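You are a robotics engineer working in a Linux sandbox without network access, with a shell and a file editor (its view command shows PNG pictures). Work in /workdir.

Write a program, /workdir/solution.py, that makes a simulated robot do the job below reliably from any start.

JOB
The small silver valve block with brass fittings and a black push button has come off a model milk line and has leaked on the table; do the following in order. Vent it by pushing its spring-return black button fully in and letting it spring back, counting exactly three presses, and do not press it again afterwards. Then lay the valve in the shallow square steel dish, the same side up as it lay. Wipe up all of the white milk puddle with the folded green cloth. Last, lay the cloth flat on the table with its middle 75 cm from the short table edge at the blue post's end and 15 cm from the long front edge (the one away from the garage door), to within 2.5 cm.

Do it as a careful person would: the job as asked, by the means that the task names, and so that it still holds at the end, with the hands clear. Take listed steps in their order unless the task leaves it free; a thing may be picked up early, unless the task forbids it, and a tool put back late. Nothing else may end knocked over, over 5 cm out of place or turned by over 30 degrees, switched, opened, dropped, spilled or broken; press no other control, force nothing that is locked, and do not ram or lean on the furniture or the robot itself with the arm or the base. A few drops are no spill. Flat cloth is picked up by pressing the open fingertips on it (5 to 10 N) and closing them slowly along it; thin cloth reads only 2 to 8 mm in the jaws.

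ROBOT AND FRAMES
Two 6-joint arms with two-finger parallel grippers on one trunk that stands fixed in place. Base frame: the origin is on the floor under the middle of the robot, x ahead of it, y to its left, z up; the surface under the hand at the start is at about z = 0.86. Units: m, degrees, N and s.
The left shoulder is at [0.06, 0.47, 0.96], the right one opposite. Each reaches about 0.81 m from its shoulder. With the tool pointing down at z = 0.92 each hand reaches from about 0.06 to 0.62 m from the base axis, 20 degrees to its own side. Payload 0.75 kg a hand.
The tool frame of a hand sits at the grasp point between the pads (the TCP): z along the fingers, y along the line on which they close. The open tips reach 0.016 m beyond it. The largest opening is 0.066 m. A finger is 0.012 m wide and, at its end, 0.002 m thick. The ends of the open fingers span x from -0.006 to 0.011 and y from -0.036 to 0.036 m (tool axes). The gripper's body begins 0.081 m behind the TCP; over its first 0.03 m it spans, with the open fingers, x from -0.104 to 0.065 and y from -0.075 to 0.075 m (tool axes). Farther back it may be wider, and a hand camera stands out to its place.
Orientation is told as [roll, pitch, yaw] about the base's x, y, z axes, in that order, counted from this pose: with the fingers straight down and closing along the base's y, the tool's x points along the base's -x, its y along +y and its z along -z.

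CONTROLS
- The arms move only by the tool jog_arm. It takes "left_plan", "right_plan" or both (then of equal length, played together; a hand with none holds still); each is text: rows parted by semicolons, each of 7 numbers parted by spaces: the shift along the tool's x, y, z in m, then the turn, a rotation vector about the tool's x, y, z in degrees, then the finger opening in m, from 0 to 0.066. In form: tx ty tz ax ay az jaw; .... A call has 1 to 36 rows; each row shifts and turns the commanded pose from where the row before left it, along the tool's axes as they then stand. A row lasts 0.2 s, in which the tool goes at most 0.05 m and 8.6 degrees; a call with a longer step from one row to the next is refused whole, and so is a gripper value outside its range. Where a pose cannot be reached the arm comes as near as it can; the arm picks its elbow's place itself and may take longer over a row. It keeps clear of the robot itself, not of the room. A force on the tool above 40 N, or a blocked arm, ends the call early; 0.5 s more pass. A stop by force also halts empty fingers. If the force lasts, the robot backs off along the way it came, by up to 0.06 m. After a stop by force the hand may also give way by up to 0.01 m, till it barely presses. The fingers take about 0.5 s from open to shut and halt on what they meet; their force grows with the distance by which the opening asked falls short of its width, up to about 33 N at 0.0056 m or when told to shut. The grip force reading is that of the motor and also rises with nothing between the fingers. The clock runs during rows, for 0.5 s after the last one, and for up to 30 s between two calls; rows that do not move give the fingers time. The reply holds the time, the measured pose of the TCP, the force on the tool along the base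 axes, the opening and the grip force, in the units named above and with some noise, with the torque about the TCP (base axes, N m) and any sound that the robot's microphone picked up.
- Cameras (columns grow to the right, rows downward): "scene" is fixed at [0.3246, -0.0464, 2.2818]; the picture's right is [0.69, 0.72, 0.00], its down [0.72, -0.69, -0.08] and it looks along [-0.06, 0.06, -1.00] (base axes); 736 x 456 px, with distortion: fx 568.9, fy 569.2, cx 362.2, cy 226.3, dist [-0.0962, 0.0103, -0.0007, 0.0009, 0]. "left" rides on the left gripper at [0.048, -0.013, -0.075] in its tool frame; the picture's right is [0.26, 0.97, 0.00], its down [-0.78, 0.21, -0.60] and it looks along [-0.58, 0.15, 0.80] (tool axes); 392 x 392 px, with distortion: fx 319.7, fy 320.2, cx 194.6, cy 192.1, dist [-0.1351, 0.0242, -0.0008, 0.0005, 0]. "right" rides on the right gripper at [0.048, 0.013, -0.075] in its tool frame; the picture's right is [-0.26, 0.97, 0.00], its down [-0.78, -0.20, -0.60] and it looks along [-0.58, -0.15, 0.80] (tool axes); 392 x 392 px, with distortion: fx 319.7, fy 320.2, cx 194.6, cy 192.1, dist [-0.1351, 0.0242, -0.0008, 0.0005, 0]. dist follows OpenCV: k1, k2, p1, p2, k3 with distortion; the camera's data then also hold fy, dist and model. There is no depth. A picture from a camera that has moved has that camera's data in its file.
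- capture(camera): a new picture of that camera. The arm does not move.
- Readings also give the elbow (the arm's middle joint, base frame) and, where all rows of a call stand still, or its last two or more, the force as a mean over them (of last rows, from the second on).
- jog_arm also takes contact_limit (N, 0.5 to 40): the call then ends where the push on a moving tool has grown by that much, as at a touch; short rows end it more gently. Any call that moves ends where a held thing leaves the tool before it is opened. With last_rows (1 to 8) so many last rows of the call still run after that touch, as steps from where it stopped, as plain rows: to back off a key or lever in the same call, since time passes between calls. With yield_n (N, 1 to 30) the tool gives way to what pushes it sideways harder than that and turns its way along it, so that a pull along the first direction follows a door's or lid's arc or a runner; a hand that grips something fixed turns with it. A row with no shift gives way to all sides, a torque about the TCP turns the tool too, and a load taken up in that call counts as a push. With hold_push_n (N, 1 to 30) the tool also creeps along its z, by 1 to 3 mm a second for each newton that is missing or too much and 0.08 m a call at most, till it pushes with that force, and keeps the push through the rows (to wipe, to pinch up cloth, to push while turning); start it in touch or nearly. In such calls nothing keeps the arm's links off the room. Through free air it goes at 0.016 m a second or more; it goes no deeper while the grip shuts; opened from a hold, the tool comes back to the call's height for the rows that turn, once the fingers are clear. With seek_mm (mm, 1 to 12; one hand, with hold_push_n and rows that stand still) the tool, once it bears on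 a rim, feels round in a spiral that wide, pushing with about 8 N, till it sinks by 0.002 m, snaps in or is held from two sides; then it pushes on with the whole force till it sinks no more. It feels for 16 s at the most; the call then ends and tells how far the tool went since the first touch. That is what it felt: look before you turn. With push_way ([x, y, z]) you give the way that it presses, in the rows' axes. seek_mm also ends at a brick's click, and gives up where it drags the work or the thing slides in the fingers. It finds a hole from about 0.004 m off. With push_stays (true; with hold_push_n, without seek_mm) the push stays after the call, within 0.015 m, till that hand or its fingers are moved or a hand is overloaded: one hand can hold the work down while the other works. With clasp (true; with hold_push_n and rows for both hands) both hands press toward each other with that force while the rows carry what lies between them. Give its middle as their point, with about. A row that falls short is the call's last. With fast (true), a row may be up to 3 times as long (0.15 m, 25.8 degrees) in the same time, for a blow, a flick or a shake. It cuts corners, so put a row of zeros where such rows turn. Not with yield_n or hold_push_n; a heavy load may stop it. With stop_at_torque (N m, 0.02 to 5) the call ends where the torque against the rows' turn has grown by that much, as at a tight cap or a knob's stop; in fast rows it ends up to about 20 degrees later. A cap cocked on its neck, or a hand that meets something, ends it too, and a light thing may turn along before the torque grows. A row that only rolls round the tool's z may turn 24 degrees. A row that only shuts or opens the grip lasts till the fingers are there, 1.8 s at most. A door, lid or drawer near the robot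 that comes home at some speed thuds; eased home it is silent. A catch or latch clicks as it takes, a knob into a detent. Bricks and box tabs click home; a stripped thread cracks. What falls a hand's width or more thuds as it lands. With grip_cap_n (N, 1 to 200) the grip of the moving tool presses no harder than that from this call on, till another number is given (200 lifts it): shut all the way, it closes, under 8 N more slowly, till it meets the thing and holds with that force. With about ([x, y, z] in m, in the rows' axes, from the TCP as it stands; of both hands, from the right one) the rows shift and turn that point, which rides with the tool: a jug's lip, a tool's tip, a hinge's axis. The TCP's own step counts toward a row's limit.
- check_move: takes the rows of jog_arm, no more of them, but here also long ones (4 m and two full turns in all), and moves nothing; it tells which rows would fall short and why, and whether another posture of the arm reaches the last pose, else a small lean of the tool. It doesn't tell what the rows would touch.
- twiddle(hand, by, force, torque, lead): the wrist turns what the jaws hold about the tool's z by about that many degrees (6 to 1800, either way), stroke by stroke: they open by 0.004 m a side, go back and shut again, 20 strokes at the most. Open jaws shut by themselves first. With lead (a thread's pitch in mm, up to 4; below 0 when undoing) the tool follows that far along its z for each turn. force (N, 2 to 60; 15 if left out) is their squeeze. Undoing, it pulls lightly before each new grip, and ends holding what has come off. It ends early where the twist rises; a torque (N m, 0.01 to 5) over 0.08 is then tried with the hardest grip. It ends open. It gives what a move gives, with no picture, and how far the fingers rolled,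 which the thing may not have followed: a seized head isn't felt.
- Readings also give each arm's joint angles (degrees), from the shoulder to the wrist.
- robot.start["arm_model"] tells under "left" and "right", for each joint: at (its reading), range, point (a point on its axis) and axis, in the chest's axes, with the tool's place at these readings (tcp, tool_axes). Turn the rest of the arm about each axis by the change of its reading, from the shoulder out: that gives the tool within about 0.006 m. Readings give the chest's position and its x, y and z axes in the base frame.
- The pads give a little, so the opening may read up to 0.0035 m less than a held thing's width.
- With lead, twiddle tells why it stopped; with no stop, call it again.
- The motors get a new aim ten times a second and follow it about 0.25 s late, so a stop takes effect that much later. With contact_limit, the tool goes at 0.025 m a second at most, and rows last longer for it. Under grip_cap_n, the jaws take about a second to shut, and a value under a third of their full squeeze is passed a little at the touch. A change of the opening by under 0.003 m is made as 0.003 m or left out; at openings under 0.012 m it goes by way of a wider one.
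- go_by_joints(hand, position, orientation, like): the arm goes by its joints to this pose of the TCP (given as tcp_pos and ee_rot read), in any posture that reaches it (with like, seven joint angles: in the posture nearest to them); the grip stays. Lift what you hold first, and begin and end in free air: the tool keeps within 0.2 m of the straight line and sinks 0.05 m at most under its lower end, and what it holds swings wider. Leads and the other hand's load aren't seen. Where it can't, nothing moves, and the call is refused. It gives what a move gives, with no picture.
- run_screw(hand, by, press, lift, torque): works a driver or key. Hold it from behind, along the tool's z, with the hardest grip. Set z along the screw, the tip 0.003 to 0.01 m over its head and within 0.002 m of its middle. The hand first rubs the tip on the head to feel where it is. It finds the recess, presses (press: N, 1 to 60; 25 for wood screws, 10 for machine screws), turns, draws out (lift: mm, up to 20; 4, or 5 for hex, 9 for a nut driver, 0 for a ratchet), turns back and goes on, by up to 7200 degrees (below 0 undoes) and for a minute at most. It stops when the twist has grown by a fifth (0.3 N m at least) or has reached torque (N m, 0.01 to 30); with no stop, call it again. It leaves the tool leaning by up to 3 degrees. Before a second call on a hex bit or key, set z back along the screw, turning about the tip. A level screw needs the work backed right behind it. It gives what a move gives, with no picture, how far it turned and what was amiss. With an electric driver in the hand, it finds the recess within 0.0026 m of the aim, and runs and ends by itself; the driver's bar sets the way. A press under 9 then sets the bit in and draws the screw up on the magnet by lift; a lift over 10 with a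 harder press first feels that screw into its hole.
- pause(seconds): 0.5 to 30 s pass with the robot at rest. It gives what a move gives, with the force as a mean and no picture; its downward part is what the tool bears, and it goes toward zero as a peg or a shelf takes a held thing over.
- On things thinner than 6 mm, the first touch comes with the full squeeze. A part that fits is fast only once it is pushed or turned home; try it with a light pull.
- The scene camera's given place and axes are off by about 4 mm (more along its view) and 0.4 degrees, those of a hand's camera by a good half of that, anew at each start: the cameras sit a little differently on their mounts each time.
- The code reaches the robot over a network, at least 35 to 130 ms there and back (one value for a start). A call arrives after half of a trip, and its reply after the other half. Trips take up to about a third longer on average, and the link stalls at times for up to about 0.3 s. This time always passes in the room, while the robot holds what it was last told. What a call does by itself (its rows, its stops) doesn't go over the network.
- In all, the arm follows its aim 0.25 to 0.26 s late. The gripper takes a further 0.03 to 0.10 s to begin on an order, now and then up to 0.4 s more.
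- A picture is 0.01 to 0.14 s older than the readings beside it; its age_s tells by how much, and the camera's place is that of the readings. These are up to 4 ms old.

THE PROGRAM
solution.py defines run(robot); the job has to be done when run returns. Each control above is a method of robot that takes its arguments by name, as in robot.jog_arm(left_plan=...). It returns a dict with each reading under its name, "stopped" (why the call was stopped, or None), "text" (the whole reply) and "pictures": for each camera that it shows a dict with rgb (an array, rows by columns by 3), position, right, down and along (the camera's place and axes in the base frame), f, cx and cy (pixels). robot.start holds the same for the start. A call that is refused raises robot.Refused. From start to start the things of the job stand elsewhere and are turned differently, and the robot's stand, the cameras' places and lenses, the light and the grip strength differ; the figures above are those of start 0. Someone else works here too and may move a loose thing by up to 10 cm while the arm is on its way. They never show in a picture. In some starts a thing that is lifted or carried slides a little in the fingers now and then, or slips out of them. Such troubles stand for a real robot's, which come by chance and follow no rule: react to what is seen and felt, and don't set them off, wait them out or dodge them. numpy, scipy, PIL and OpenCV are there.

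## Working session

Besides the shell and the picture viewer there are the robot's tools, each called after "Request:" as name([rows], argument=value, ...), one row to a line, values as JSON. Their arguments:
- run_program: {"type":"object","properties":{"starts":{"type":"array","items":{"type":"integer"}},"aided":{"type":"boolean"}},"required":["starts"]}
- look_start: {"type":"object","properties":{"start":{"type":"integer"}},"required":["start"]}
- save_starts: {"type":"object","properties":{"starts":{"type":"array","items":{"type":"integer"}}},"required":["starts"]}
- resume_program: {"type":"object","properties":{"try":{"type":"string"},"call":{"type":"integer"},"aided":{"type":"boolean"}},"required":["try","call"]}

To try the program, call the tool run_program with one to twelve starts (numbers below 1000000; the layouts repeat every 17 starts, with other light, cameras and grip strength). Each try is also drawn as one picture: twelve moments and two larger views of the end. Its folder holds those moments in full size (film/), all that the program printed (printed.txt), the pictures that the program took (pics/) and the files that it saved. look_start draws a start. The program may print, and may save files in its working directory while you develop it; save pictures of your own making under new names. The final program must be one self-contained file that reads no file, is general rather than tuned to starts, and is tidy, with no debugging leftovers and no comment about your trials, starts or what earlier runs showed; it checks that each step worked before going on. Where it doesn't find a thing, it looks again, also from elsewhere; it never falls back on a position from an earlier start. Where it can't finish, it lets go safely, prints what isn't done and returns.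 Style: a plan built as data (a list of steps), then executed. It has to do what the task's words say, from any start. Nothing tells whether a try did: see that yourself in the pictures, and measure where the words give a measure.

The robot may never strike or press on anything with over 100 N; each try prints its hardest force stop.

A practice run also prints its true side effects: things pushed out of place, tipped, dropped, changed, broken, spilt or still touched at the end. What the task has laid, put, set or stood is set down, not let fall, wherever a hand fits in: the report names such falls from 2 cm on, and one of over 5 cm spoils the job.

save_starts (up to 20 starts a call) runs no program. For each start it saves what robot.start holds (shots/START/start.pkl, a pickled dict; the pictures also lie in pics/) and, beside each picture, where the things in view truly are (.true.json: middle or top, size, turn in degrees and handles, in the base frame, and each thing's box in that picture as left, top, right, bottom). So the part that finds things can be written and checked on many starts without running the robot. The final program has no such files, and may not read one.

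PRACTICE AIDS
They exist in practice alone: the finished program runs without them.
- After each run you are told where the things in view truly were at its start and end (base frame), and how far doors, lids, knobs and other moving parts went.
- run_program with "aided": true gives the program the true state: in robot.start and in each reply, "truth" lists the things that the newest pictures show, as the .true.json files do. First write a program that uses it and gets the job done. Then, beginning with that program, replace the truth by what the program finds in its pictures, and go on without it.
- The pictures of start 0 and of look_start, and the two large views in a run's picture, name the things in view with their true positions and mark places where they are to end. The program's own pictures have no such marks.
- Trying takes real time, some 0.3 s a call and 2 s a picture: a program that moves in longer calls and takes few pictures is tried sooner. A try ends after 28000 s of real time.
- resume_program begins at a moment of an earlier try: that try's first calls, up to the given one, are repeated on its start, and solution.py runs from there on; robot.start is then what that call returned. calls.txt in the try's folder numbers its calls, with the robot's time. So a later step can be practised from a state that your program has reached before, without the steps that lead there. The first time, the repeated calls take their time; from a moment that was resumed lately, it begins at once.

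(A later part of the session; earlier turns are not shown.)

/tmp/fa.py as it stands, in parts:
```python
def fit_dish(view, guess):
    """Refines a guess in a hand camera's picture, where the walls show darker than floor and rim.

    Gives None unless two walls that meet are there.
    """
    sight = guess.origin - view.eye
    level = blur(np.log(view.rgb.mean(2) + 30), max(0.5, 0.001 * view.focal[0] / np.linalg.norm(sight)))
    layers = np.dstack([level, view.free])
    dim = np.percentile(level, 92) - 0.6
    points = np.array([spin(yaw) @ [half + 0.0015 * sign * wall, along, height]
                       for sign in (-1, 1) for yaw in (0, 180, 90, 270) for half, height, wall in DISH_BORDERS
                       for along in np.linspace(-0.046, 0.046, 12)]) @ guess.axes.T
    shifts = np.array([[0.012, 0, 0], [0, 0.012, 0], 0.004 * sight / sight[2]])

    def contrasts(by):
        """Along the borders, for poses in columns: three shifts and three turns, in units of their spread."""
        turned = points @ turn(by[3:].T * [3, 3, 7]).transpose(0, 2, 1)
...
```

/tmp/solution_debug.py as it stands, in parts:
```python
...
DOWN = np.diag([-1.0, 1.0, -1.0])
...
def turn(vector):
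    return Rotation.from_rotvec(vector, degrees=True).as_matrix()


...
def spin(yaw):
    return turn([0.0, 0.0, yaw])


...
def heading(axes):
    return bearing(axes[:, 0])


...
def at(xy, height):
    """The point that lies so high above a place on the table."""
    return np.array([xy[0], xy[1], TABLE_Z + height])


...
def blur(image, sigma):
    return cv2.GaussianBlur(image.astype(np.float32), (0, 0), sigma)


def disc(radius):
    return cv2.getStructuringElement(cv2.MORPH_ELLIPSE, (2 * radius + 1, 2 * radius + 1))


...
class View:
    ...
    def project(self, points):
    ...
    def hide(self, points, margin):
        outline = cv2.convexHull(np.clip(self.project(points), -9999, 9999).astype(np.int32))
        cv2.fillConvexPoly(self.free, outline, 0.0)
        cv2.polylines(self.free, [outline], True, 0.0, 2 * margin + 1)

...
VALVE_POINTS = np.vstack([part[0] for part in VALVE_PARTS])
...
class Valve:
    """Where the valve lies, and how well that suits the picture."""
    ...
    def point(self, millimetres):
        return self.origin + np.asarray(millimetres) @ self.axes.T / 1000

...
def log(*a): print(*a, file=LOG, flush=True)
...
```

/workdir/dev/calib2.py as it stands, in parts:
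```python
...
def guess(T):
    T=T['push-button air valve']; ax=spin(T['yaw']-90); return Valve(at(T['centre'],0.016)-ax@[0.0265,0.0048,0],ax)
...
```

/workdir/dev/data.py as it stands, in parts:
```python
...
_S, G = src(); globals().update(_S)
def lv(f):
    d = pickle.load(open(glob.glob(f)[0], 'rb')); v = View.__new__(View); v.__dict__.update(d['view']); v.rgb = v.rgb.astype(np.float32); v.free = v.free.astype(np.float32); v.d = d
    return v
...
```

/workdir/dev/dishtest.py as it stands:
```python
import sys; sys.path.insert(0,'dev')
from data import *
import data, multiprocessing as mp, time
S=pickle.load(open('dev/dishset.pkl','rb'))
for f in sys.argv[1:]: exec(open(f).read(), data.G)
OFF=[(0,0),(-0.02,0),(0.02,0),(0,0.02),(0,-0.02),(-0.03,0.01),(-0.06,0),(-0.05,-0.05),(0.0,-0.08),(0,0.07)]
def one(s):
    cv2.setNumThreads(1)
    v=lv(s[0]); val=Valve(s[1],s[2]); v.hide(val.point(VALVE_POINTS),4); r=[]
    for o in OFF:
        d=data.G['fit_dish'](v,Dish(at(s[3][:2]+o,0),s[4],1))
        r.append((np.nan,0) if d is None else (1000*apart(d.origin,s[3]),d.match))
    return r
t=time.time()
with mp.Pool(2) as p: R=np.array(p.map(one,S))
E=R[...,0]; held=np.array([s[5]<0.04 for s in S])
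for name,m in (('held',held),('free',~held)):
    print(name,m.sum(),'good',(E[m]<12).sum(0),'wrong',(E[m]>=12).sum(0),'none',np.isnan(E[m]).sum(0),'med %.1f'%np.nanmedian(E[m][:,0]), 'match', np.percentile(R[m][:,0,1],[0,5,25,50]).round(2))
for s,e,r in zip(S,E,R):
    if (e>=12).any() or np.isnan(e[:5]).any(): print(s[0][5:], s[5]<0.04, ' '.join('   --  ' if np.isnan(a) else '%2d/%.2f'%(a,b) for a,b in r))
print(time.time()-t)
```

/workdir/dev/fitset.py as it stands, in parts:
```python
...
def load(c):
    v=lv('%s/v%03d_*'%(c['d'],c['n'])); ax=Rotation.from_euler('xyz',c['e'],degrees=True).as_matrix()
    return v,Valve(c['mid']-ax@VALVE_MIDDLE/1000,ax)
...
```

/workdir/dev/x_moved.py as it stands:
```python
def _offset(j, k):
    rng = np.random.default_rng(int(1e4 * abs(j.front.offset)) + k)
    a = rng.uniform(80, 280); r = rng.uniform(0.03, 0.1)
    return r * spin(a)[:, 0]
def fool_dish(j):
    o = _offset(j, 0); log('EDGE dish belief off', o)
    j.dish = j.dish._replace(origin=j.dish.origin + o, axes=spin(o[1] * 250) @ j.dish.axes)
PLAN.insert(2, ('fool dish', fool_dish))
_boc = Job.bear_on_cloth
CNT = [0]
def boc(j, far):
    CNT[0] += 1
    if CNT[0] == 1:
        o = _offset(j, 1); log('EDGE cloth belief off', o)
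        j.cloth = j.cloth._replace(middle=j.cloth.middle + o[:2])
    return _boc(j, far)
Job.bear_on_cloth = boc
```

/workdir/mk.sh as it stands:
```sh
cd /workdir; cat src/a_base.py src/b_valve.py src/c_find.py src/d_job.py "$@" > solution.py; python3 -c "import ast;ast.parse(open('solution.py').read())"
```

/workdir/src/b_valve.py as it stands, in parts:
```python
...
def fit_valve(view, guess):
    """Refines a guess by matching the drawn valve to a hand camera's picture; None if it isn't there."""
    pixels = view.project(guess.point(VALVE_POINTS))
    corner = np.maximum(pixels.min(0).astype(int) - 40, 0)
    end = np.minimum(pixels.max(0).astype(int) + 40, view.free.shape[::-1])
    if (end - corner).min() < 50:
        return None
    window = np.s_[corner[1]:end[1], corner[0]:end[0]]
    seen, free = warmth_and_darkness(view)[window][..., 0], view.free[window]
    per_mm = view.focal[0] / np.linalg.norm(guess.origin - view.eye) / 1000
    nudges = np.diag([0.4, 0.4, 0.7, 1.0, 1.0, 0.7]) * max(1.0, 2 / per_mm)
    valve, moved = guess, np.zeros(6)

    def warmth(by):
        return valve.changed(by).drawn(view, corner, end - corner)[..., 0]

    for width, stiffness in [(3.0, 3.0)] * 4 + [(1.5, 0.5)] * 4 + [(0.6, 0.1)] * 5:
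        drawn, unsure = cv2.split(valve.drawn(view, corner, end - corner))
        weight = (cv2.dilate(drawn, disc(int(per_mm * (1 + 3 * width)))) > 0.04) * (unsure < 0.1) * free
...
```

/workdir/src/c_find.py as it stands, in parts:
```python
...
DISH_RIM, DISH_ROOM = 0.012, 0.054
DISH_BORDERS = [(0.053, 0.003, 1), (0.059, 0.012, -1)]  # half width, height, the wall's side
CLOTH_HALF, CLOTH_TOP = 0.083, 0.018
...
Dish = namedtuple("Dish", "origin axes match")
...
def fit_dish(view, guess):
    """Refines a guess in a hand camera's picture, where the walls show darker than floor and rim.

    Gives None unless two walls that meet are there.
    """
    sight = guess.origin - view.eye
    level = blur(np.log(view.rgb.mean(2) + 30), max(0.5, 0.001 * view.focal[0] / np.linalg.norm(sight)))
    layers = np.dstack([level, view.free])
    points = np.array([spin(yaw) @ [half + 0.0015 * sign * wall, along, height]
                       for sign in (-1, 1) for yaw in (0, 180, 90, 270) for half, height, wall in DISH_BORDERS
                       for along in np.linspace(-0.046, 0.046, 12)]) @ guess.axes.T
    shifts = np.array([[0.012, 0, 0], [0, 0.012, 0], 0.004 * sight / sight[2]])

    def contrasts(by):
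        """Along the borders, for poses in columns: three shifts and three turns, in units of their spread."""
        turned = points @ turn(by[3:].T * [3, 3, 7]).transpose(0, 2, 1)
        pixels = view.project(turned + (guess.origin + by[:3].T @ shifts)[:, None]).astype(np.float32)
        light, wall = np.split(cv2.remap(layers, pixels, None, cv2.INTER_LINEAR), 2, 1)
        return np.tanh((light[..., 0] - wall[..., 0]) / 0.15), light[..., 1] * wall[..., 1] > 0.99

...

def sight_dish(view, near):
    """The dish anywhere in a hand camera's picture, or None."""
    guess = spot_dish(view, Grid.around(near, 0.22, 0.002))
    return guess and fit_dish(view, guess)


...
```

View /tmp/a.png

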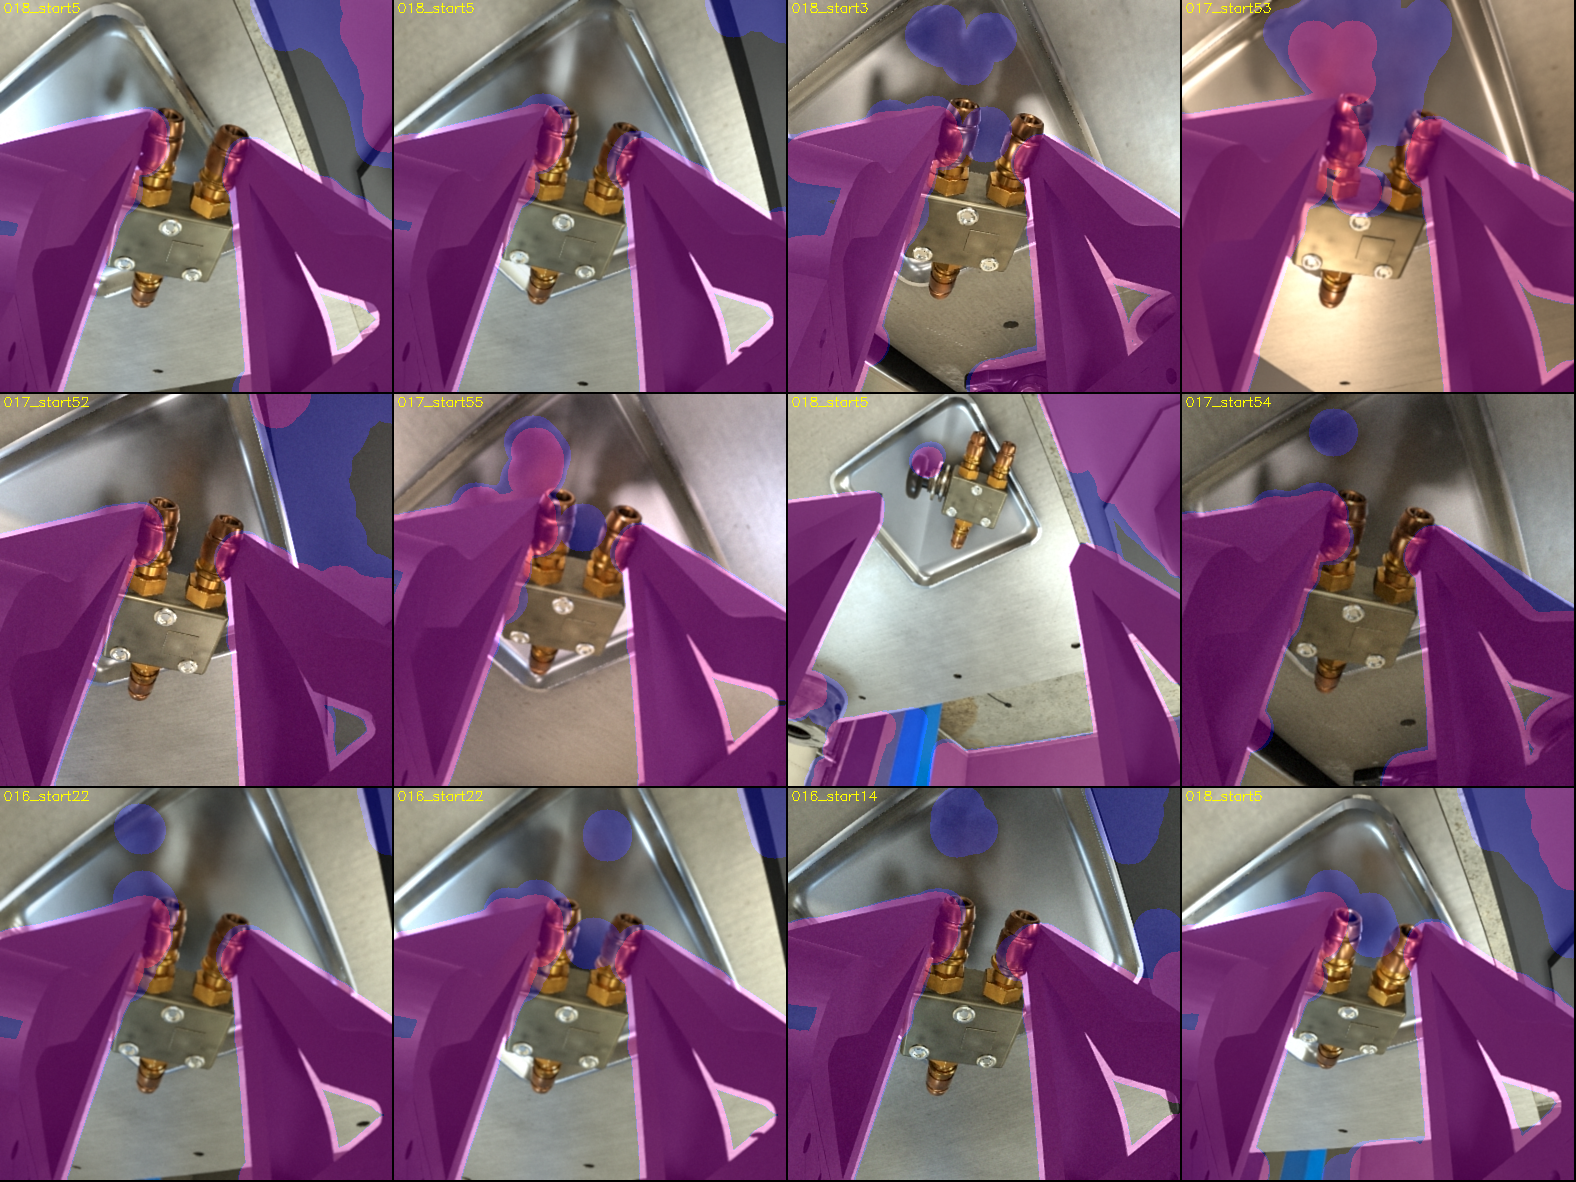

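```bash
cd /workdir && python3 - <<'EOF'
s=open('src/c_find.py').read()
f=s[s.index('def fit_dish'):s.index('def sight_dish')]
for name,k in (('a',0.25),('b',0.35)):
    g=f.replace("    layers = np.dstack([level, view.free])\n","    black = level < np.percentile(level, [15, 85]) @ [1 - %s, %s]\n    layers = np.dstack([level, view.free * (cv2.dilate(black.astype(np.uint8), disc(round(0.004 * view.focal[0] / np.linalg.norm(sight)))) == 0)])\n"%(k,k))
    open('/tmp/f%s.py'%name,'w').write(g)
EOF
OMP_NUM_THREADS=1 python3 dev/dishtest.py /tmp/fa.py; OMP_NUM_THREADS=1 python3 dev/dishtest.py /tmp/fb.py
```

```text
held 61 good [56 52 56 55 56 38  0  0  0  0] wrong [ 1  3  0  1  0 10 10  1  0  3] none [ 4  6  5  5  5 13 51 60 61 58] med 3.8 match [0.   0.   0.51 0.57]
free 31 good [31 31 31 30 31 31  0  0  0  0] wrong [0 0 0 1 0 0 1 0 0 0] none [ 0  0  0  0  0  0 30 31 31 31] med 2.1 match [0.43 0.49 0.61 0.74]
013_start13/v030_* True  3/0.65  3/0.65  3/0.65  3/0.65  3/0.65    --      --   60/0.40    --   49/0.40
016_start14/v031_* True  2/0.60 11/0.47  2/0.60  2/0.61  2/0.59 12/0.47    --      --      --      --  
017_start52/v020_* True  3/0.53    --    2/0.50  2/0.53  3/0.53    --      --      --      --      --  
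017_start53/v027_* False  1/0.49  1/0.55  1/0.52 12/0.55  1/0.56  1/0.54    --      --      --      --  
017_start54/v023_* True  4/0.51  4/0.51  3/0.53  4/0.50  3/0.50    --      --      --      --   53/0.36
017_start59/v025_* True  2/0.81  2/0.78  2/0.80  2/0.80  2/0.81  2/0.80    --      --      --   45/0.38
018_start0/v025_* True    --      --      --      --      --      --      --      --      --      --  
018_start11/v022_* True    --      --      --      --      --      --      --      --      --      --  
018_start3/v021_* True    --      --      --      --      --      --      --      --      --      --  
018_start3/v029_* True  5/0.35    --      --    5/0.36  5/0.37    --      --      --      --      --  
018_start5/v026_* True  6/0.70  7/0.70  6/0.71  8/0.68  6/0.70 40/0.68 40/0.70    --      --      --  
018_start5/v035_* True  7/0.61  7/0.61  7/0.63  7/0.61  7/0.62 38/0.66 38/0.66    --      --      --  
018_start5/v036_* True  6/0.55  5/0.54  5/0.54  5/0.54  6/0.55  6/0.54 42/0.39    --      --      --  
018_start5/v037_* False  2/0.61  2/0.60  2/0.63  2/0.62  2/0.62  2/0.60 45/0.37    --      --      --  
018_start5/v045_* True  8/0.58  7/0.57  8/0.57  8/0.58  8/0.58  8/0.56 35/0.49    --      --      --  
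018_start5/v046_* True  7/0.60  6/0.59  6/0.59  7/0.60  7/0.60 38/0.58 38/0.57    --      --      --  
018_start5/v055_* True  7/0.55 32/0.65  7/0.56  7/0.57  7/0.54 32/0.65 32/0.65    --      --      --  
018_start5/v056_* True  7/0.62  7/0.62  7/0.62  7/0.63  7/0.62  8/0.62 39/0.43    --      --      --  
018_start5/v057_* True  6/0.57  7/0.57  6/0.56  7/0.56  6/0.57 39/0.44 40/0.45    --      --      --  
018_start5/v066_* True  7/0.57  7/0.57  6/0.56  7/0.57  7/0.58 29/0.59 29/0.60    --      --      --  
018_start5/v075_* True  7/0.43 29/0.40  7/0.44  7/0.46  7/0.43 29/0.40    --      --      --      --  
018_start5/v076_* True  8/0.54  8/0.54  8/0.54  8/0.54  8/0.54 21/0.43 32/0.41    --      --      --  
018_start5/v077_* True 25/0.73 25/0.74  0/0.56 25/0.75  0/0.57 25/0.73    --      --      --      --  
018_start7/v021_* True    --      --      --      --      --      --      --      --      --      --  
018_start9/v021_* True  5/0.39  4/0.37  5/0.38    --      --    5/0.40    --      --      --      --  
155.36552381515503
held 61 good [56 53 53 56 55 38  0  0  0  0] wrong [0 1 0 0 0 6 9 0 0 1] none [ 5  7  8  5  6 17 52 61 61 60] med 4.2 match [0.   0.   0.47 0.56]
free 31 good [31 31 31 31 30 31  0  0  0  0] wrong [0 0 0 0 1 0 0 0 0 0] none [ 0  0  0  0  0  0 31 31 31 31] med 2.2 match [0.46 0.48 0.6  0.66]
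013_start13/v030_* True  4/0.73  3/0.69  3/0.66  3/0.71  3/0.67  3/0.71    --      --      --   48/0.40
014_start0/v063_* True  7/0.46  7/0.46    --    8/0.50  7/0.47    --      --      --      --      --  
014_start0/v064_* True  6/0.49  5/0.46    --    6/0.46    --    6/0.47    --      --      --      --  
016_start15/v033_* True  1/0.71    --    9/0.52  1/0.69  1/0.69    --      --      --      --      --  
017_start52/v020_* True  3/0.56  2/0.52  2/0.55  2/0.55  3/0.55 12/0.36    --      --      --      --  
017_start52/v021_* True  2/0.51  2/0.53    --    2/0.48  2/0.52    --      --      --      --      --  
017_start53/v025_* True  2/0.51  9/0.40  2/0.51  3/0.58  2/0.51 12/0.39    --      --      --      --  
017_start54/v022_* True  5/0.43    --    3/0.41  4/0.43  5/0.42    --      --      --      --      --  
017_start59/v026_* False  0/0.60 10/0.55  7/0.51  1/0.68 12/0.57 10/0.54    --      --      --      --  
018_start0/v025_* True    --      --      --      --      --      --      --      --      --      --  
018_start11/v022_* True    --      --      --      --      --      --      --      --      --      --  
018_start3/v021_* True    --      --      --      --      --      --      --      --      --      --  
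018_start3/v029_* True  2/0.37    --    2/0.37  5/0.35  2/0.40    --      --      --      --      --  
018_start5/v026_* True  6/0.65  7/0.64  6/0.64  7/0.64  6/0.64  9/0.63 40/0.57    --      --      --  
018_start5/v035_* True  7/0.62  7/0.61  7/0.62  8/0.62  7/0.62  7/0.60 32/0.50    --      --      --  
018_start5/v045_* True  7/0.57  7/0.57  8/0.59  7/0.58  7/0.58 32/0.51 32/0.48    --      --      --  
018_start5/v046_* True  6/0.60  6/0.60  6/0.59  7/0.60  6/0.60  8/0.58 32/0.37    --      --      --  
018_start5/v055_* True  6/0.51  7/0.54  7/0.53  8/0.56  7/0.54  7/0.55 27/0.49    --      --      --  
018_start5/v056_* True  7/0.62  7/0.62  7/0.62  7/0.63  7/0.62  7/0.62 39/0.36    --      --      --  
018_start5/v057_* True  6/0.57  6/0.56  6/0.57  6/0.57  6/0.56 39/0.42 40/0.43    --      --      --  
018_start5/v066_* True  7/0.56  7/0.58  7/0.58  7/0.58  7/0.57  7/0.58 29/0.46    --      --      --  
018_start5/v075_* True  7/0.44  7/0.42  7/0.46  7/0.45  7/0.44 30/0.37    --      --      --      --  
018_start5/v076_* True  8/0.54  8/0.55  8/0.54  8/0.55  8/0.52  8/0.54 32/0.41    --      --      --  
018_start5/v077_* True  8/0.51 25/0.68  1/0.51  3/0.52  1/0.51 25/0.68    --      --      --      --  
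018_start7/v021_* True    --      --      --      --      --      --      --      --      --      --  
018_start9/v021_* True    --    5/0.39    --      --      --    6/0.40    --      --      --      --  
147.19884276390076
```

```bash
cd /workdir && python3 - <<'EOF'
p='src/c_find.py'; s=open(p).read()
old=s[s.index('    Gives None unless two walls'):s.index('    points = np.array([spin(yaw) @ [half')]
new='''    Black things, which no wall is, are left out. Gives None unless two walls that meet are there.
    """
    sight = guess.origin - view.eye
    per_mm = view.focal[0] / np.linalg.norm(sight) / 1000
    level = blur(np.log(view.rgb.mean(2) + 30), max(0.5, per_mm))
    black = (level < np.percentile(level, [15, 85]) @ [0.7, 0.3]).astype(np.uint8)
    layers = np.dstack([level, view.free * (cv2.dilate(black, disc(round(4 * per_mm))) == 0)])
'''
open(p,'w').write(s.replace(old,new))
EOF
OMP_NUM_THREADS=1 python3 dev/dishtest.py | grep -v start5/
cat > /tmp/st.py <<'EOF'
import sys,re; sys.path.insert(0,'dev')
from data import *
S=pickle.load(open('dev/dishset.pkl','rb'))
z=np.array([s[3][2]-0.86 for s in S if s[5]<0.04])*1000; print('true dish z in hand frame',np.percentile(z,[0,5,50,95,100]).round(1))
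zz=[]
for s in S:
    if s[5]<0.04:
        n=int(s[0][-5:-2]); m=re.search(r'dishfit %d \(array\(\[.*?,.*?,(.*?)\]'%n,open(s[0][:-6]+'log.txt').read())
        if m: zz.append(1000*(float(m[1])-s[3][2]))
print('fit z error',np.percentile(zz,[0,5,50,95,100]).round(1))
EOF
python3 /tmp/st.py
```

```text
held 61 good [56 53 53 55 55 39  0  0  0  0] wrong [ 1  1  1  0  1  7 11  1  0  1] none [ 4  7  7  6  5 15 50 60 61 60] med 4.3 match [0.   0.   0.5  0.57]
free 31 good [31 30 31 31 31 30  0  0  0  0] wrong [0 1 0 0 0 1 0 0 0 0] none [ 0  0  0  0  0  0 31 31 31 31] med 2.2 match [0.43 0.48 0.61 0.68]
013_start10/v028_* True  2/0.68  1/0.67  1/0.67  2/0.65  1/0.67  1/0.64 42/0.40    --      --      --  
013_start13/v030_* True  3/0.70  3/0.70  3/0.69  3/0.72  3/0.71  3/0.71    --   56/0.39    --   48/0.46
013_start6/v024_* True  5/0.41  5/0.40 12/0.39 11/0.39  5/0.41  5/0.41    --      --      --      --  
017_start52/v020_* True  3/0.57    --    2/0.55  3/0.56  3/0.57 11/0.37    --      --      --      --  
017_start52/v021_* True  2/0.53  2/0.56    --    2/0.58  2/0.55  2/0.56    --      --      --      --  
017_start53/v025_* True  2/0.52  9/0.40 11/0.41  2/0.53  2/0.51 12/0.40    --      --      --      --  
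017_start59/v026_* False  1/0.64 12/0.58  0/0.63  0/0.64 11/0.58 12/0.56    --      --      --      --  
018_start0/v025_* True    --      --      --      --      --      --      --      --      --      --  
018_start11/v022_* True    --      --      --      --      --      --      --      --      --      --  
018_start3/v021_* True    --      --      --      --      --      --      --      --      --      --  
018_start3/v029_* True  5/0.36    --      --      --    5/0.36    --      --      --      --      --  
018_start7/v021_* True    --      --      --      --      --      --      --      --      --      --  
018_start9/v021_* True  5/0.39    --      --      --      --      --      --      --      --      --  
147.2625162601471
true dish z in hand frame [-4. -2.  0.  2.  3.]
fit z error [-11.5  -9.   -2.2   2.6   4.1]
```

```bash
cd /workdir && cat > dev/dishbias.py <<'EOF'
import sys; sys.path.insert(0,'dev')
from data import *
import data, multiprocessing as mp
S=[s for s in pickle.load(open('dev/dishset.pkl','rb')) if '018_start5' not in s[0] or 'v02' in s[0] or 'v034' in s[0]]
s=open('src/c_find.py').read(); F=s[s.index('def fit_dish'):s.index('def sight_dish')]
def one(s):
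    cv2.setNumThreads(1)
    v=lv(s[0]); val=Valve(s[1],s[2]); v.hide(val.point(VALVE_POINTS),4); r=[]
    for o in [(0.008,0.008),(-0.008,-0.008)]:
        d=data.G['fit_dish'](v,Dish(at(s[3][:2]+o,0),s[4],1))
        ax=spin(heading(v.d['axes']@DOWN))
        r.append([np.nan]*4 if d is None else [*(1000*(d.origin-s[3])@ax),d.match])
    return r
for variant in sys.argv[1:]:
    z,b=variant.split(';')
    exec(F.replace('0.004 * sight',z+' * sight'),data.G); data.G['DISH_BORDERS']=eval(b)
    with mp.Pool(2) as p: R=np.array(p.map(one,S))
    held=np.array([s[5]<0.04 for s in S]); print(variant)
    for m in (held,~held):
        E=R[m].reshape(-1,4); n=np.isnan(E[:,0]).sum(); E=E[~np.isnan(E[:,0])]
        print('   none',n,'mean',E.mean(0).round(2),'sd',E.std(0).round(1),'xy',np.percentile(np.hypot(E[:,0],E[:,1]),[50,90,100]).round(1))
EOF
OMP_NUM_THREADS=1 python3 dev/dishbias.py '0.004;[(0.053,0.003,1),(0.059,0.012,-1)]' '0.0015;[(0.053,0.003,1),(0.059,0.012,-1)]' '0.0001;[(0.053,0.003,1),(0.059,0.012,-1)]' '0.0015;[(0.052,0.003,1),(0.058,0.012,-1)]' '0.0015;[(0.054,0.003,1),(0.059,0.012,-1)]' '0.0015;[(0.053,0.003,1),(0.058,0.011,-1)]'
```

```text
0.004;[(0.053,0.003,1),(0.059,0.012,-1)]
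   none 12 mean [-2.24  0.33 -1.69  0.59] sd [2.8 2.8 2.8 0.1] xy [ 3.1  7.7 11.8]
   none 0 mean [-1.22  0.48  1.19  0.71] sd [3.1 3.1 4.5 0.1] xy [ 2.   9.  12.4]
0.0015;[(0.053,0.003,1),(0.059,0.012,-1)]
   none 12 mean [-2.38  0.26 -0.44  0.58] sd [3.1 2.8 1.7 0.1] xy [ 2.8  7.9 14.4]
   none 0 mean [-1.47  0.73  0.29  0.68] sd [3.5 3.4 2.5 0.1] xy [ 2.3  9.2 13.1]
0.0001;[(0.053,0.003,1),(0.059,0.012,-1)]
   none 11 mean [-2.32  0.2  -0.25  0.58] sd [3.1 2.8 1.5 0.1] xy [ 2.9  7.6 14.3]
   none 0 mean [-1.3   0.72 -0.1   0.67] sd [3.6 3.4 2.4 0.1] xy [ 2.5  9.2 13.1]
0.0015;[(0.052,0.003,1),(0.058,0.012,-1)]
   none 11 mean [-3.54  0.1  -0.35  0.58] sd [2.9 2.9 1.7 0.1] xy [ 4.3  8.6 12.7]
   none 0 mean [-2.52  0.68  0.45  0.66] sd [3.2 3.6 2.7 0.1] xy [ 2.4 10.3 12.1]
0.0015;[(0.054,0.003,1),(0.059,0.012,-1)]
   none 11 mean [-1.65  0.32 -0.46  0.62] sd [2.3 2.2 1.6 0.1] xy [2.3 6.4 7.5]
   none 0 mean [0.03 0.65 0.32 0.74] sd [1.9 1.9 2.4 0.1] xy [1.8 4.7 8.5]
0.0015;[(0.053,0.003,1),(0.058,0.011,-1)]
   none 12 mean [-3.07  0.52 -0.33  0.62] sd [2.3 2.3 1.6 0.1] xy [3.3 7.8 9.1]
   none 0 mean [-1.18  0.47  0.83  0.72] sd [2.3 2.7 2.6 0.1] xy [ 2.1  7.6 10.2]
```

```bash
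cd /workdir && OMP_NUM_THREADS=1 python3 dev/dishbias.py '0.0001;[(0.054,0.003,1),(0.059,0.012,-1)]' '0.0001;[(0.055,0.003,1),(0.059,0.012,-1)]' '0.0001;[(0.055,0.003,1),(0.060,0.012,-1)]' '0.0001;[(0.054,0.003,1),(0.059,0.011,-1)]' '0.0001;[(0.055,0.003,1),(0.060,0.011,-1)]' '0.0001;[(0.0545,0.004,1),(0.059,0.011,-1)]' '0.0001;[(0.055,0.005,1),(0.0595,0.012,-1)]' '0.0001;[(0.056,0.004,1),(0.0605,0.012,-1)]' '0.0001;[(0.055,0.002,1),(0.0595,0.010,-1)]'
```

```text
0.0001;[(0.054,0.003,1),(0.059,0.012,-1)]
   none 12 mean [-1.57  0.22 -0.25  0.62] sd [2.3 2.3 1.5 0.1] xy [2.2 6.6 7.7]
   none 0 mean [-0.    0.75 -0.11  0.73] sd [2.1 1.9 2.4 0.1] xy [1.9 5.3 8.6]
0.0001;[(0.055,0.003,1),(0.059,0.012,-1)]
   none 9 mean [-1.09  0.73 -0.27  0.63] sd [2.5 2.  1.5 0.1] xy [2.5 5.9 9. ]
   none 0 mean [ 0.66  0.9  -0.12  0.76] sd [2.2 1.2 2.4 0.1] xy [2.3 4.2 6.4]
0.0001;[(0.055,0.003,1),(0.060,0.012,-1)]
   none 10 mean [-0.16  0.38 -0.29  0.62] sd [2.2 2.2 1.5 0.1] xy [2.2 5.5 6.2]
   none 1 mean [ 0.76  0.87 -0.12  0.74] sd [2.2 1.3 2.4 0.1] xy [2.4 4.6 6.4]
0.0001;[(0.054,0.003,1),(0.059,0.011,-1)]
   none 11 mean [-1.68  0.36 -0.27  0.62] sd [2.3 2.2 1.5 0.1] xy [2.4 6.5 7.5]
   none 0 mean [ 0.17  0.74 -0.11  0.73] sd [2.2 2.1 2.4 0.1] xy [1.9 5.2 8.6]
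0.0001;[(0.055,0.003,1),(0.060,0.011,-1)]
   none 10 mean [-0.39  0.32 -0.29  0.62] sd [2.3 2.2 1.5 0.1] xy [2.3 5.5 6.1]
   none 0 mean [ 1.14  0.98 -0.11  0.75] sd [2.1 1.2 2.4 0.1] xy [2.5 4.4 5.7]
0.0001;[(0.0545,0.004,1),(0.059,0.011,-1)]
   none 10 mean [-1.44  0.57 -0.27  0.63] sd [2.4 2.1 1.5 0.1] xy [2.2 6.2 7.8]
   none 2 mean [ 1.15  1.1  -0.07  0.8 ] sd [1.3 1.  2.4 0.1] xy [2.  2.9 4.2]
0.0001;[(0.055,0.005,1),(0.0595,0.012,-1)]
   none 10 mean [-0.78  0.49 -0.29  0.62] sd [2.3 2.2 1.5 0.1] xy [2.4 5.9 8. ]
   none 2 mean [ 1.05  1.   -0.07  0.8 ] sd [1.6 1.1 2.4 0.1] xy [2.3 2.9 4.9]
0.0001;[(0.056,0.004,1),(0.0605,0.012,-1)]
   none 9 mean [ 0.62  0.61 -0.29  0.62] sd [2.3 2.2 1.5 0.1] xy [2.7 4.9 7.2]
   none 0 mean [ 0.78  0.83 -0.12  0.76] sd [2.9 1.6 2.4 0.1] xy [2.7 6.4 7.8]
0.0001;[(0.055,0.002,1),(0.0595,0.010,-1)]
   none 10 mean [-0.74  0.68 -0.27  0.63] sd [2.4 2.2 1.5 0.1] xy [2.4 5.7 7.6]
   none 0 mean [ 1.49  1.14 -0.11  0.77] sd [1.8 1.1 2.4 0.1] xy [2.7 3.7 4.9]
```

```bash
cd /workdir && python3 - <<'EOF'
p='src/c_find.py'; s=open(p).read()
s=s.replace("[(0.053, 0.003, 1), (0.059, 0.012, -1)]","[(0.055, 0.003, 1), (0.06, 0.011, -1)]")
old=s[s.index('    shifts = np.array([[0.012'):s.index('def sight_dish')]
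new='''
    def poses(by):
        """Origins and turns from columns of two shifts and three angles, in units of their spread."""
        return guess.origin + 0.012 * by[:2].T @ np.eye(2, 3), turn(by[2:].T * [3, 3, 7])

    def contrasts(by):
        origins, turns = poses(by)
        pixels = view.project(points @ turns.transpose(0, 2, 1) + origins[:, None]).astype(np.float32)
        light, wall = np.split(cv2.remap(layers, pixels, None, cv2.INTER_LINEAR), 2, 1)
        return np.tanh((light[..., 0] - wall[..., 0]) / 0.15), light[..., 1] * wall[..., 1] > 0.99

    def cost(by):
        contrast, seen = contrasts(by)
        return 0.006 * (by ** 2).sum(0) - np.where(seen, contrast, 0.3).mean(1)

    best = optimize.differential_evolution(
        cost, [(-2.7, 2.7)] * 5, strategy="rand1bin", maxiter=150, popsize=48, mutation=0.5,
        recombination=0.9, seed=0, polish=False, vectorized=True, updating="deferred").x
    contrast, seen = np.reshape(contrasts(best[:, None]), (2, 2, -1))
    match = ((contrast * seen).sum(1) / (seen.sum(1) + 3)).min()
    origin, turned = poses(best)
    return Dish(origin, turned @ guess.axes, match) if match > 0.35 else None


'''
s=s.replace(old,new)
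s=s.replace('''    sight = guess.origin - view.eye
    per_mm = view.focal[0] / np.linalg.norm(sight) / 1000
''','''    per_mm = view.focal[0] / np.linalg.norm(guess.origin - view.eye) / 1000
''')
open(p,'w').write(s)
EOF
sed -n '/^def fit_dish/,/^def green/p' src/c_find.py; OMP_NUM_THREADS=1 python3 dev/dishtest.py
```

```text
def fit_dish(view, guess):
    """Refines a guess in a hand camera's picture, where the walls show darker than floor and rim.

    Black things, which no wall is, are left out. Gives None unless two walls that meet are there.
    """
    per_mm = view.focal[0] / np.linalg.norm(guess.origin - view.eye) / 1000
    level = blur(np.log(view.rgb.mean(2) + 30), max(0.5, per_mm))
    black = (level < np.percentile(level, [15, 85]) @ [0.7, 0.3]).astype(np.uint8)
    layers = np.dstack([level, view.free * (cv2.dilate(black, disc(round(4 * per_mm))) == 0)])
    points = np.array([spin(yaw) @ [half + 0.0015 * sign * wall, along, height]
                       for sign in (-1, 1) for yaw in (0, 180, 90, 270) for half, height, wall in DISH_BORDERS
                       for along in np.linspace(-0.046, 0.046, 12)]) @ guess.axes.T

    def poses(by):
        """Origins and turns from columns of two shifts and three angles, in units of their spread."""
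        return guess.origin + 0.012 * by[:2].T @ np.eye(2, 3), turn(by[2:].T * [3, 3, 7])

    def contrasts(by):
        origins, turns = poses(by)
        pixels = view.project(points @ turns.transpose(0, 2, 1) + origins[:, None]).astype(np.float32)
        light, wall = np.split(cv2.remap(layers, pixels, None, cv2.INTER_LINEAR), 2, 1)
        return np.tanh((light[..., 0] - wall[..., 0]) / 0.15), light[..., 1] * wall[..., 1] > 0.99

    def cost(by):
        contrast, seen = contrasts(by)
        return 0.006 * (by ** 2).sum(0) - np.where(seen, contrast, 0.3).mean(1)

    best = optimize.differential_evolution(
        cost, [(-2.7, 2.7)] * 5, strategy="rand1bin", maxiter=150, popsize=48, mutation=0.5,
        recombination=0.9, seed=0, polish=False, vectorized=True, updating="deferred").x
    contrast, seen = np.reshape(contrasts(best[:, None]), (2, 2, -1))
    match = ((contrast * seen).sum(1) / (seen.sum(1) + 3)).min()
    origin, turned = poses(best)
    return Dish(origin, turned @ guess.axes, match) if match > 0.35 else None


def sight_dish(view, near):
    """The dish anywhere in a hand camera's picture, or None."""
    guess = spot_dish(view, Grid.around(near, 0.22, 0.002))
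    return guess and fit_dish(view, guess)


def green_cells(view, grid, height):
held 61 good [55 52 56 54 54 38  0  0  0  0] wrong [ 1  4  0  1  1  8 11  1  0  1] none [ 5  5  5  6  6 15 50 60 61 60] med 2.7 match [0.   0.   0.53 0.6 ]
free 31 good [31 31 31 31 31 30  0  0  0  0] wrong [0 0 0 0 0 1 0 0 0 0] none [ 0  0  0  0  0  0 31 31 31 31] med 2.2 match [0.41 0.5  0.7  0.76]
013_start10/v028_* True  0/0.67  1/0.69  0/0.69  1/0.69  0/0.68  0/0.68 47/0.39    --      --      --  
013_start13/v030_* True  2/0.75  2/0.75  2/0.75  2/0.76  2/0.75  2/0.75    --   58/0.40    --   49/0.44
016_start22/v027_* False  2/0.73  1/0.73  1/0.74  1/0.72  2/0.73 24/0.41    --      --      --      --  
018_start0/v025_* True    --      --      --      --      --      --      --      --      --      --  
018_start11/v022_* True    --      --      --      --      --      --      --      --      --      --  
018_start3/v021_* True    --      --      --      --      --      --      --      --      --      --  
018_start3/v029_* True    --      --      --      --      --      --      --      --      --      --  
018_start5/v026_* True  5/0.71  5/0.69  5/0.71  6/0.69  5/0.71 39/0.68 39/0.66    --      --      --  
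018_start5/v035_* True  6/0.64  5/0.63  5/0.64  5/0.64  5/0.64  5/0.63 34/0.59    --      --      --  
018_start5/v036_* True  4/0.50  5/0.53  4/0.52  5/0.51  5/0.52  5/0.47 39/0.47    --      --      --  
018_start5/v045_* True  6/0.60  6/0.60  6/0.59  6/0.59  6/0.60  6/0.59 30/0.47    --      --      --  
018_start5/v046_* True  4/0.59  5/0.59  5/0.60  4/0.60  5/0.58  5/0.60 38/0.36    --      --      --  
018_start5/v055_* True  6/0.58  6/0.57  4/0.58  6/0.58  4/0.57 31/0.58 32/0.55    --      --      --  
018_start5/v056_* True  5/0.62  4/0.62  4/0.62  5/0.62  4/0.63 34/0.56 34/0.57    --      --      --  
018_start5/v057_* True  5/0.56 25/0.56  5/0.57  5/0.57  5/0.57 39/0.44 39/0.44    --      --      --  
018_start5/v066_* True  5/0.61  5/0.60  5/0.62  5/0.62  5/0.61 27/0.60 27/0.60    --      --      --  
018_start5/v075_* True  5/0.50 26/0.64  5/0.49  8/0.61  5/0.49 26/0.63    --      --      --      --  
018_start5/v076_* True  6/0.53 19/0.51  6/0.54  7/0.53  7/0.52 19/0.54 30/0.42    --      --      --  
018_start5/v077_* True 23/0.78 23/0.79  2/0.63 23/0.79 23/0.78 23/0.78    --      --      --      --  
018_start7/v021_* True    --      --      --      --      --      --      --      --      --      --  
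018_start9/v021_* True  2/0.40  2/0.40  2/0.37    --      --    3/0.40    --      --      --      --  
121.21036672592163
```

```bash
cd /workdir && sh mk.sh dev/spy.py dev/x_moved.py
```

```text
(no output)
```

Request:
run_program(starts=[5,39,56,1,31], aided=true)

```text
start 5: the program ran to its end; ended at 374 s after 223 calls; force stops 0; side effects: none; picture: runs/019_start5/film.png
truly, at the start (base frame, m): black valve button middle [0.43, 0.096, 0.876], slid to -0.0 (shut 0.0, open 0.004); push-button air valve middle [0.404, 0.121, 0.874], turned 54.0 degrees; weigh dish top [0.277, 0.357, 0.864], turned -87.0 degrees; folded cleaning cloth middle [0.289, -0.296, 0.87], turned 76.0 degrees; table front strip top [0.325, -0.17, 0.86], turned -90.0 degrees; square weighing dish middle [0.277, 0.357, 0.866], turned -87.0 degrees; bearing inner ring middle [0.621, 0.263, 0.892], turned to 0.0 degrees (shut 0.0, open 360.0); black pillow block bearing middle [0.623, 0.263, 0.893], turned -90.0 degrees; steel spur gear middle [0.525, -0.305, 0.874], turned -90.0 degrees; dark v-belt sheave middle [0.605, 0.402, 0.872], turned -90.0 degrees; set-screw shaft collar middle [0.5, -0.38, 0.867], turned -90.0 degrees
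truly, at the end (base frame, m): black valve button middle [0.301, 0.334, 0.88], slid to -0.0 (shut 0.0, open 0.004); push-button air valve middle [0.279, 0.362, 0.878], turned 47.0 degrees; weigh dish top [0.27, 0.363, 0.864], turned -88.0 degrees; folded cleaning cloth middle [0.339, -0.133, 0.87], turned 89.0 degrees; table front strip top [0.325, -0.17, 0.86], turned -90.0 degrees
truly, parts that move: black valve button slides from 0 (shut) to 4 (open) mm: -0 at the start, -0 to 4 on the way, -0 at the end; bearing inner ring turns from 0 (shut) to 360 (open) degrees: 0 at the start, 0 to 0 on the way, 0 at the end; short puller jaw turns from -4 (shut) to 45 (open) degrees: -0 at the start, -0 to -0 on the way, -0 at the end; long puller jaw turns from -4 (shut) to 45 (open) degrees: -0 at the start, -0 to -0 on the way, -0 at the end
Done: look over the table.
Done: press the button three times.
Done: fool dish.
Done: lay the valve in the dish.
Done: wipe up the milk.
Done: lay the cloth in its place.
t 373.7 clicks 3

start 39: the program ran to its end; ended at 330 s after 210 calls; force stops 0; side effects: none; picture: runs/019_start39/film.png
truly, at the start (base frame, m): black valve button middle [0.43, 0.096, 0.876], slid to -0.0 (shut 0.0, open 0.004); push-button air valve middle [0.404, 0.121, 0.874], turned 54.0 degrees; weigh dish top [0.277, 0.357, 0.864], turned -87.0 degrees; folded cleaning cloth middle [0.289, -0.296, 0.87], turned 76.0 degrees; table front strip top [0.325, -0.17, 0.86], turned -90.0 degrees; square weighing dish middle [0.277, 0.357, 0.866], turned -87.0 degrees; bearing inner ring middle [0.621, 0.263, 0.892], turned to 0.0 degrees (shut 0.0, open 360.0); black pillow block bearing middle [0.623, 0.263, 0.893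], turned -90.0 degrees; steel spur gear middle [0.525, -0.305, 0.874], turned -90.0 degrees; set-screw shaft collar middle [0.5, -0.38, 0.867], turned -90.0 degrees; dark v-belt sheave middle [0.605, 0.402, 0.872], turned -90.0 degrees; scrubbing brush middle [0.615, -0.315, 0.877], turned -8.0 degrees
truly, at the end (base frame, m): black valve button middle [0.303, 0.334, 0.88], slid to -0.0 (shut 0.0, open 0.004); push-button air valve middle [0.282, 0.362, 0.878], turned 45.0 degrees; weigh dish top [0.271, 0.362, 0.864], turned -88.0 degrees; folded cleaning cloth middle [0.344, -0.127, 0.87], turned 89.0 degrees; table front strip top [0.325, -0.17, 0.86], turned -90.0 degrees
truly, parts that move: black valve button slides from 0 (shut) to 4 (open) mm: -0 at the start, -0 to 4 on the way, -0 at the end; bearing inner ring turns from 0 (shut) to 360 (open) degrees: 0 at the start, 0 to 0 on the way, 0 at the end; short puller jaw turns from -4 (shut) to 45 (open) degrees: -0 at the start, -0 to -0 on the way, -0 at the end; long puller jaw turns from -4 (shut) to 45 (open) degrees: -0 at the start, -0 to -0 on the way, -0 at the end
Done: look over the table.
Done: press the button three times.
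Done: fool dish.
Done: lay the valve in the dish.
Done: wipe up the milk.
Done: lay the cloth in its place.
t 330.1 clicks 3

start 56: the program ran to its end; ended at 413 s after 262 calls; force stops 0; side effects: none; picture: runs/019_start56/film.png
truly, at the start (base frame, m): black valve button middle [0.43, 0.096, 0.876], slid to -0.0 (shut 0.0, open 0.004); push-button air valve middle [0.404, 0.121, 0.874], turned 54.0 degrees; weigh dish top [0.277, 0.357, 0.864], turned -87.0 degrees; folded cleaning cloth middle [0.289, -0.296, 0.87], turned 76.0 degrees; table front strip top [0.325, -0.17, 0.86], turned -90.0 degrees; steel spur gear middle [0.525, -0.305, 0.874], turned -90.0 degrees; set-screw shaft collar middle [0.5, -0.38, 0.867], turned -90.0 degrees; scrubbing brush middle [0.615, -0.315, 0.877], turned -8.0 degrees; split coupling cover middle [0.61, 0.526, 0.892], turned -90.0 degrees; push-type grease gun middle [0.621, -0.405, 0.879], turned 2.0 degrees; square weighing dish middle [0.277, 0.357, 0.866], turned -87.0 degrees; stainless tank lid middle [0.75, -0.032, 0.891], turned -90.0 degrees
truly, at the end (base frame, m): black valve button middle [0.298, 0.334, 0.88], slid to -0.0 (shut 0.0, open 0.004); push-button air valve middle [0.277, 0.363, 0.878], turned 45.0 degrees; weigh dish top [0.271, 0.363, 0.864], turned -88.0 degrees; folded cleaning cloth middle [0.347, -0.136, 0.87], turned 89.0 degrees; table front strip top [0.325, -0.17, 0.86], turned -90.0 degrees
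truly, parts that move: black valve button slides from 0 (shut) to 4 (open) mm: -0 at the start, -0 to 4 on the way, -0 at the end; bearing inner ring turns from 0 (shut) to 360 (open) degrees: 0 at the start, 0 to 0 on the way, 0 at the end; short puller jaw turns from -4 (shut) to 45 (open) degrees: -0 at the start, -0 to -0 on the way, -0 at the end; long puller jaw turns from -4 (shut) to 45 (open) degrees: -0 at the start, -0 to -0 on the way, -0 at the end
Done: look over the table.
Done: press the button three times.
Done: fool dish.
Done: lay the valve in the dish.
Done: wipe up the milk.
Done: lay the cloth in its place.
t 413.0 clicks 3

start 1: the program ran to its end; ended at 343 s after 197 calls; force stops 0; side effects: none; picture: runs/019_start1/film.png
truly, at the start (base frame, m): black valve button middle [0.325, 0.094, 0.876], slid to -0.0 (shut 0.0, open 0.004); push-button air valve middle [0.291, 0.106, 0.874], turned 79.0 degrees; weigh dish top [0.245, 0.276, 0.864], turned 5.0 degrees; folded cleaning cloth middle [0.317, -0.261, 0.87], turned -78.0 degrees; table front strip top [0.325, -0.17, 0.86], turned -90.0 degrees; square weighing dish middle [0.245, 0.276, 0.866], turned 5.0 degrees; bearing inner ring middle [0.621, 0.263, 0.892], turned to 0.0 degrees (shut 0.0, open 360.0); black pillow block bearing middle [0.623, 0.263, 0.893], turned -90.0 degrees; dark v-belt sheave middle [0.604, 0.402, 0.872], turned -90.0 degrees; steel spur gear middle [0.525, -0.305, 0.874], turned -90.0 degrees; set-screw shaft collar middle [0.5, -0.38, 0.867], turned -90.0 degrees; polished stepped shaft middle [0.672, 0.377, 0.873], turned -90.0 degrees; scrubbing brush middle [0.615, -0.315, 0.877], turned -8.0 degrees; split coupling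 cover middle [0.61, 0.526, 0.892], turned -90.0 degrees; corroded stub shaft middle [0.765, 0.189, 0.874], turned -90.0 degrees
truly, at the end (base frame, m): black valve button middle [0.271, 0.254, 0.88], slid to -0.0 (shut 0.0, open 0.004); push-button air valve middle [0.248, 0.281, 0.878], turned 49.0 degrees; weigh dish top [0.244, 0.277, 0.864], turned 4.0 degrees; folded cleaning cloth middle [0.336, -0.131, 0.87], turned -90.0 degrees; table front strip top [0.325, -0.17, 0.86], turned -90.0 degrees
truly, parts that move: black valve button slides from 0 (shut) to 4 (open) mm: -0 at the start, -0 to 4 on the way, -0 at the end; bearing inner ring turns from 0 (shut) to 360 (open) degrees: 0 at the start, 0 to 0 on the way, 0 at the end
Done: look over the table.
Done: press the button three times.
Done: fool dish.
Done: lay the valve in the dish.
Done: wipe up the milk.
Done: lay the cloth in its place.
t 342.5 clicks 3

start 31: the program ran to its end; ended at 434 s after 252 calls; force stops 0; side effects: none; picture: runs/019_start31/film.png
truly, at the start (base frame, m): black valve button middle [0.262, 0.052, 0.876], slid to -0.0 (shut 0.0, open 0.004); push-button air valve middle [0.234, 0.074, 0.874], turned 60.0 degrees; weigh dish top [0.25, 0.221, 0.864], turned 0.0 degrees; folded cleaning cloth middle [0.325, -0.217, 0.87], turned 162.0 degrees; table front strip top [0.325, -0.17, 0.86], turned -90.0 degrees; square weighing dish middle [0.25, 0.221, 0.866], turned 0.0 degrees; steel spur gear middle [0.525, -0.305, 0.874], turned -90.0 degrees; scrubbing brush middle [0.615, -0.315, 0.877], turned -8.0 degrees; push-type grease gun middle [0.622, -0.405, 0.879], turned 2.0 degrees; bearing inner ring middle [0.621, 0.263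, 0.892], turned to 0.0 degrees (shut 0.0, open 360.0); tin with rust-guard oil middle [0.515, -0.495, 0.882], turned -90.0 degrees; black pillow block bearing middle [0.623, 0.263, 0.893], turned -90.0 degrees
truly, at the end (base frame, m): black valve button middle [0.278, 0.195, 0.88], slid to -0.0 (shut 0.0, open 0.004); push-button air valve middle [0.257, 0.224, 0.878], turned 45.0 degrees; weigh dish top [0.25, 0.221, 0.864], turned 0.0 degrees; folded cleaning cloth middle [0.346, -0.131, 0.87], turned 178.0 degrees; table front strip top [0.325, -0.17, 0.86], turned -90.0 degrees
truly, parts that move: black valve button slides from 0 (shut) to 4 (open) mm: -0 at the start, -0 to 4 on the way, -0 at the end; bearing inner ring turns from 0 (shut) to 360 (open) degrees: 0 at the start, 0 to 0 on the way, 0 at the end
Done: look over the table.
Done: press the button three times.
Done: fool dish.
Done: lay the valve in the dish.
Done: wipe up the milk.
Done: lay the cloth in its place.
t 433.5 clicks 3
```

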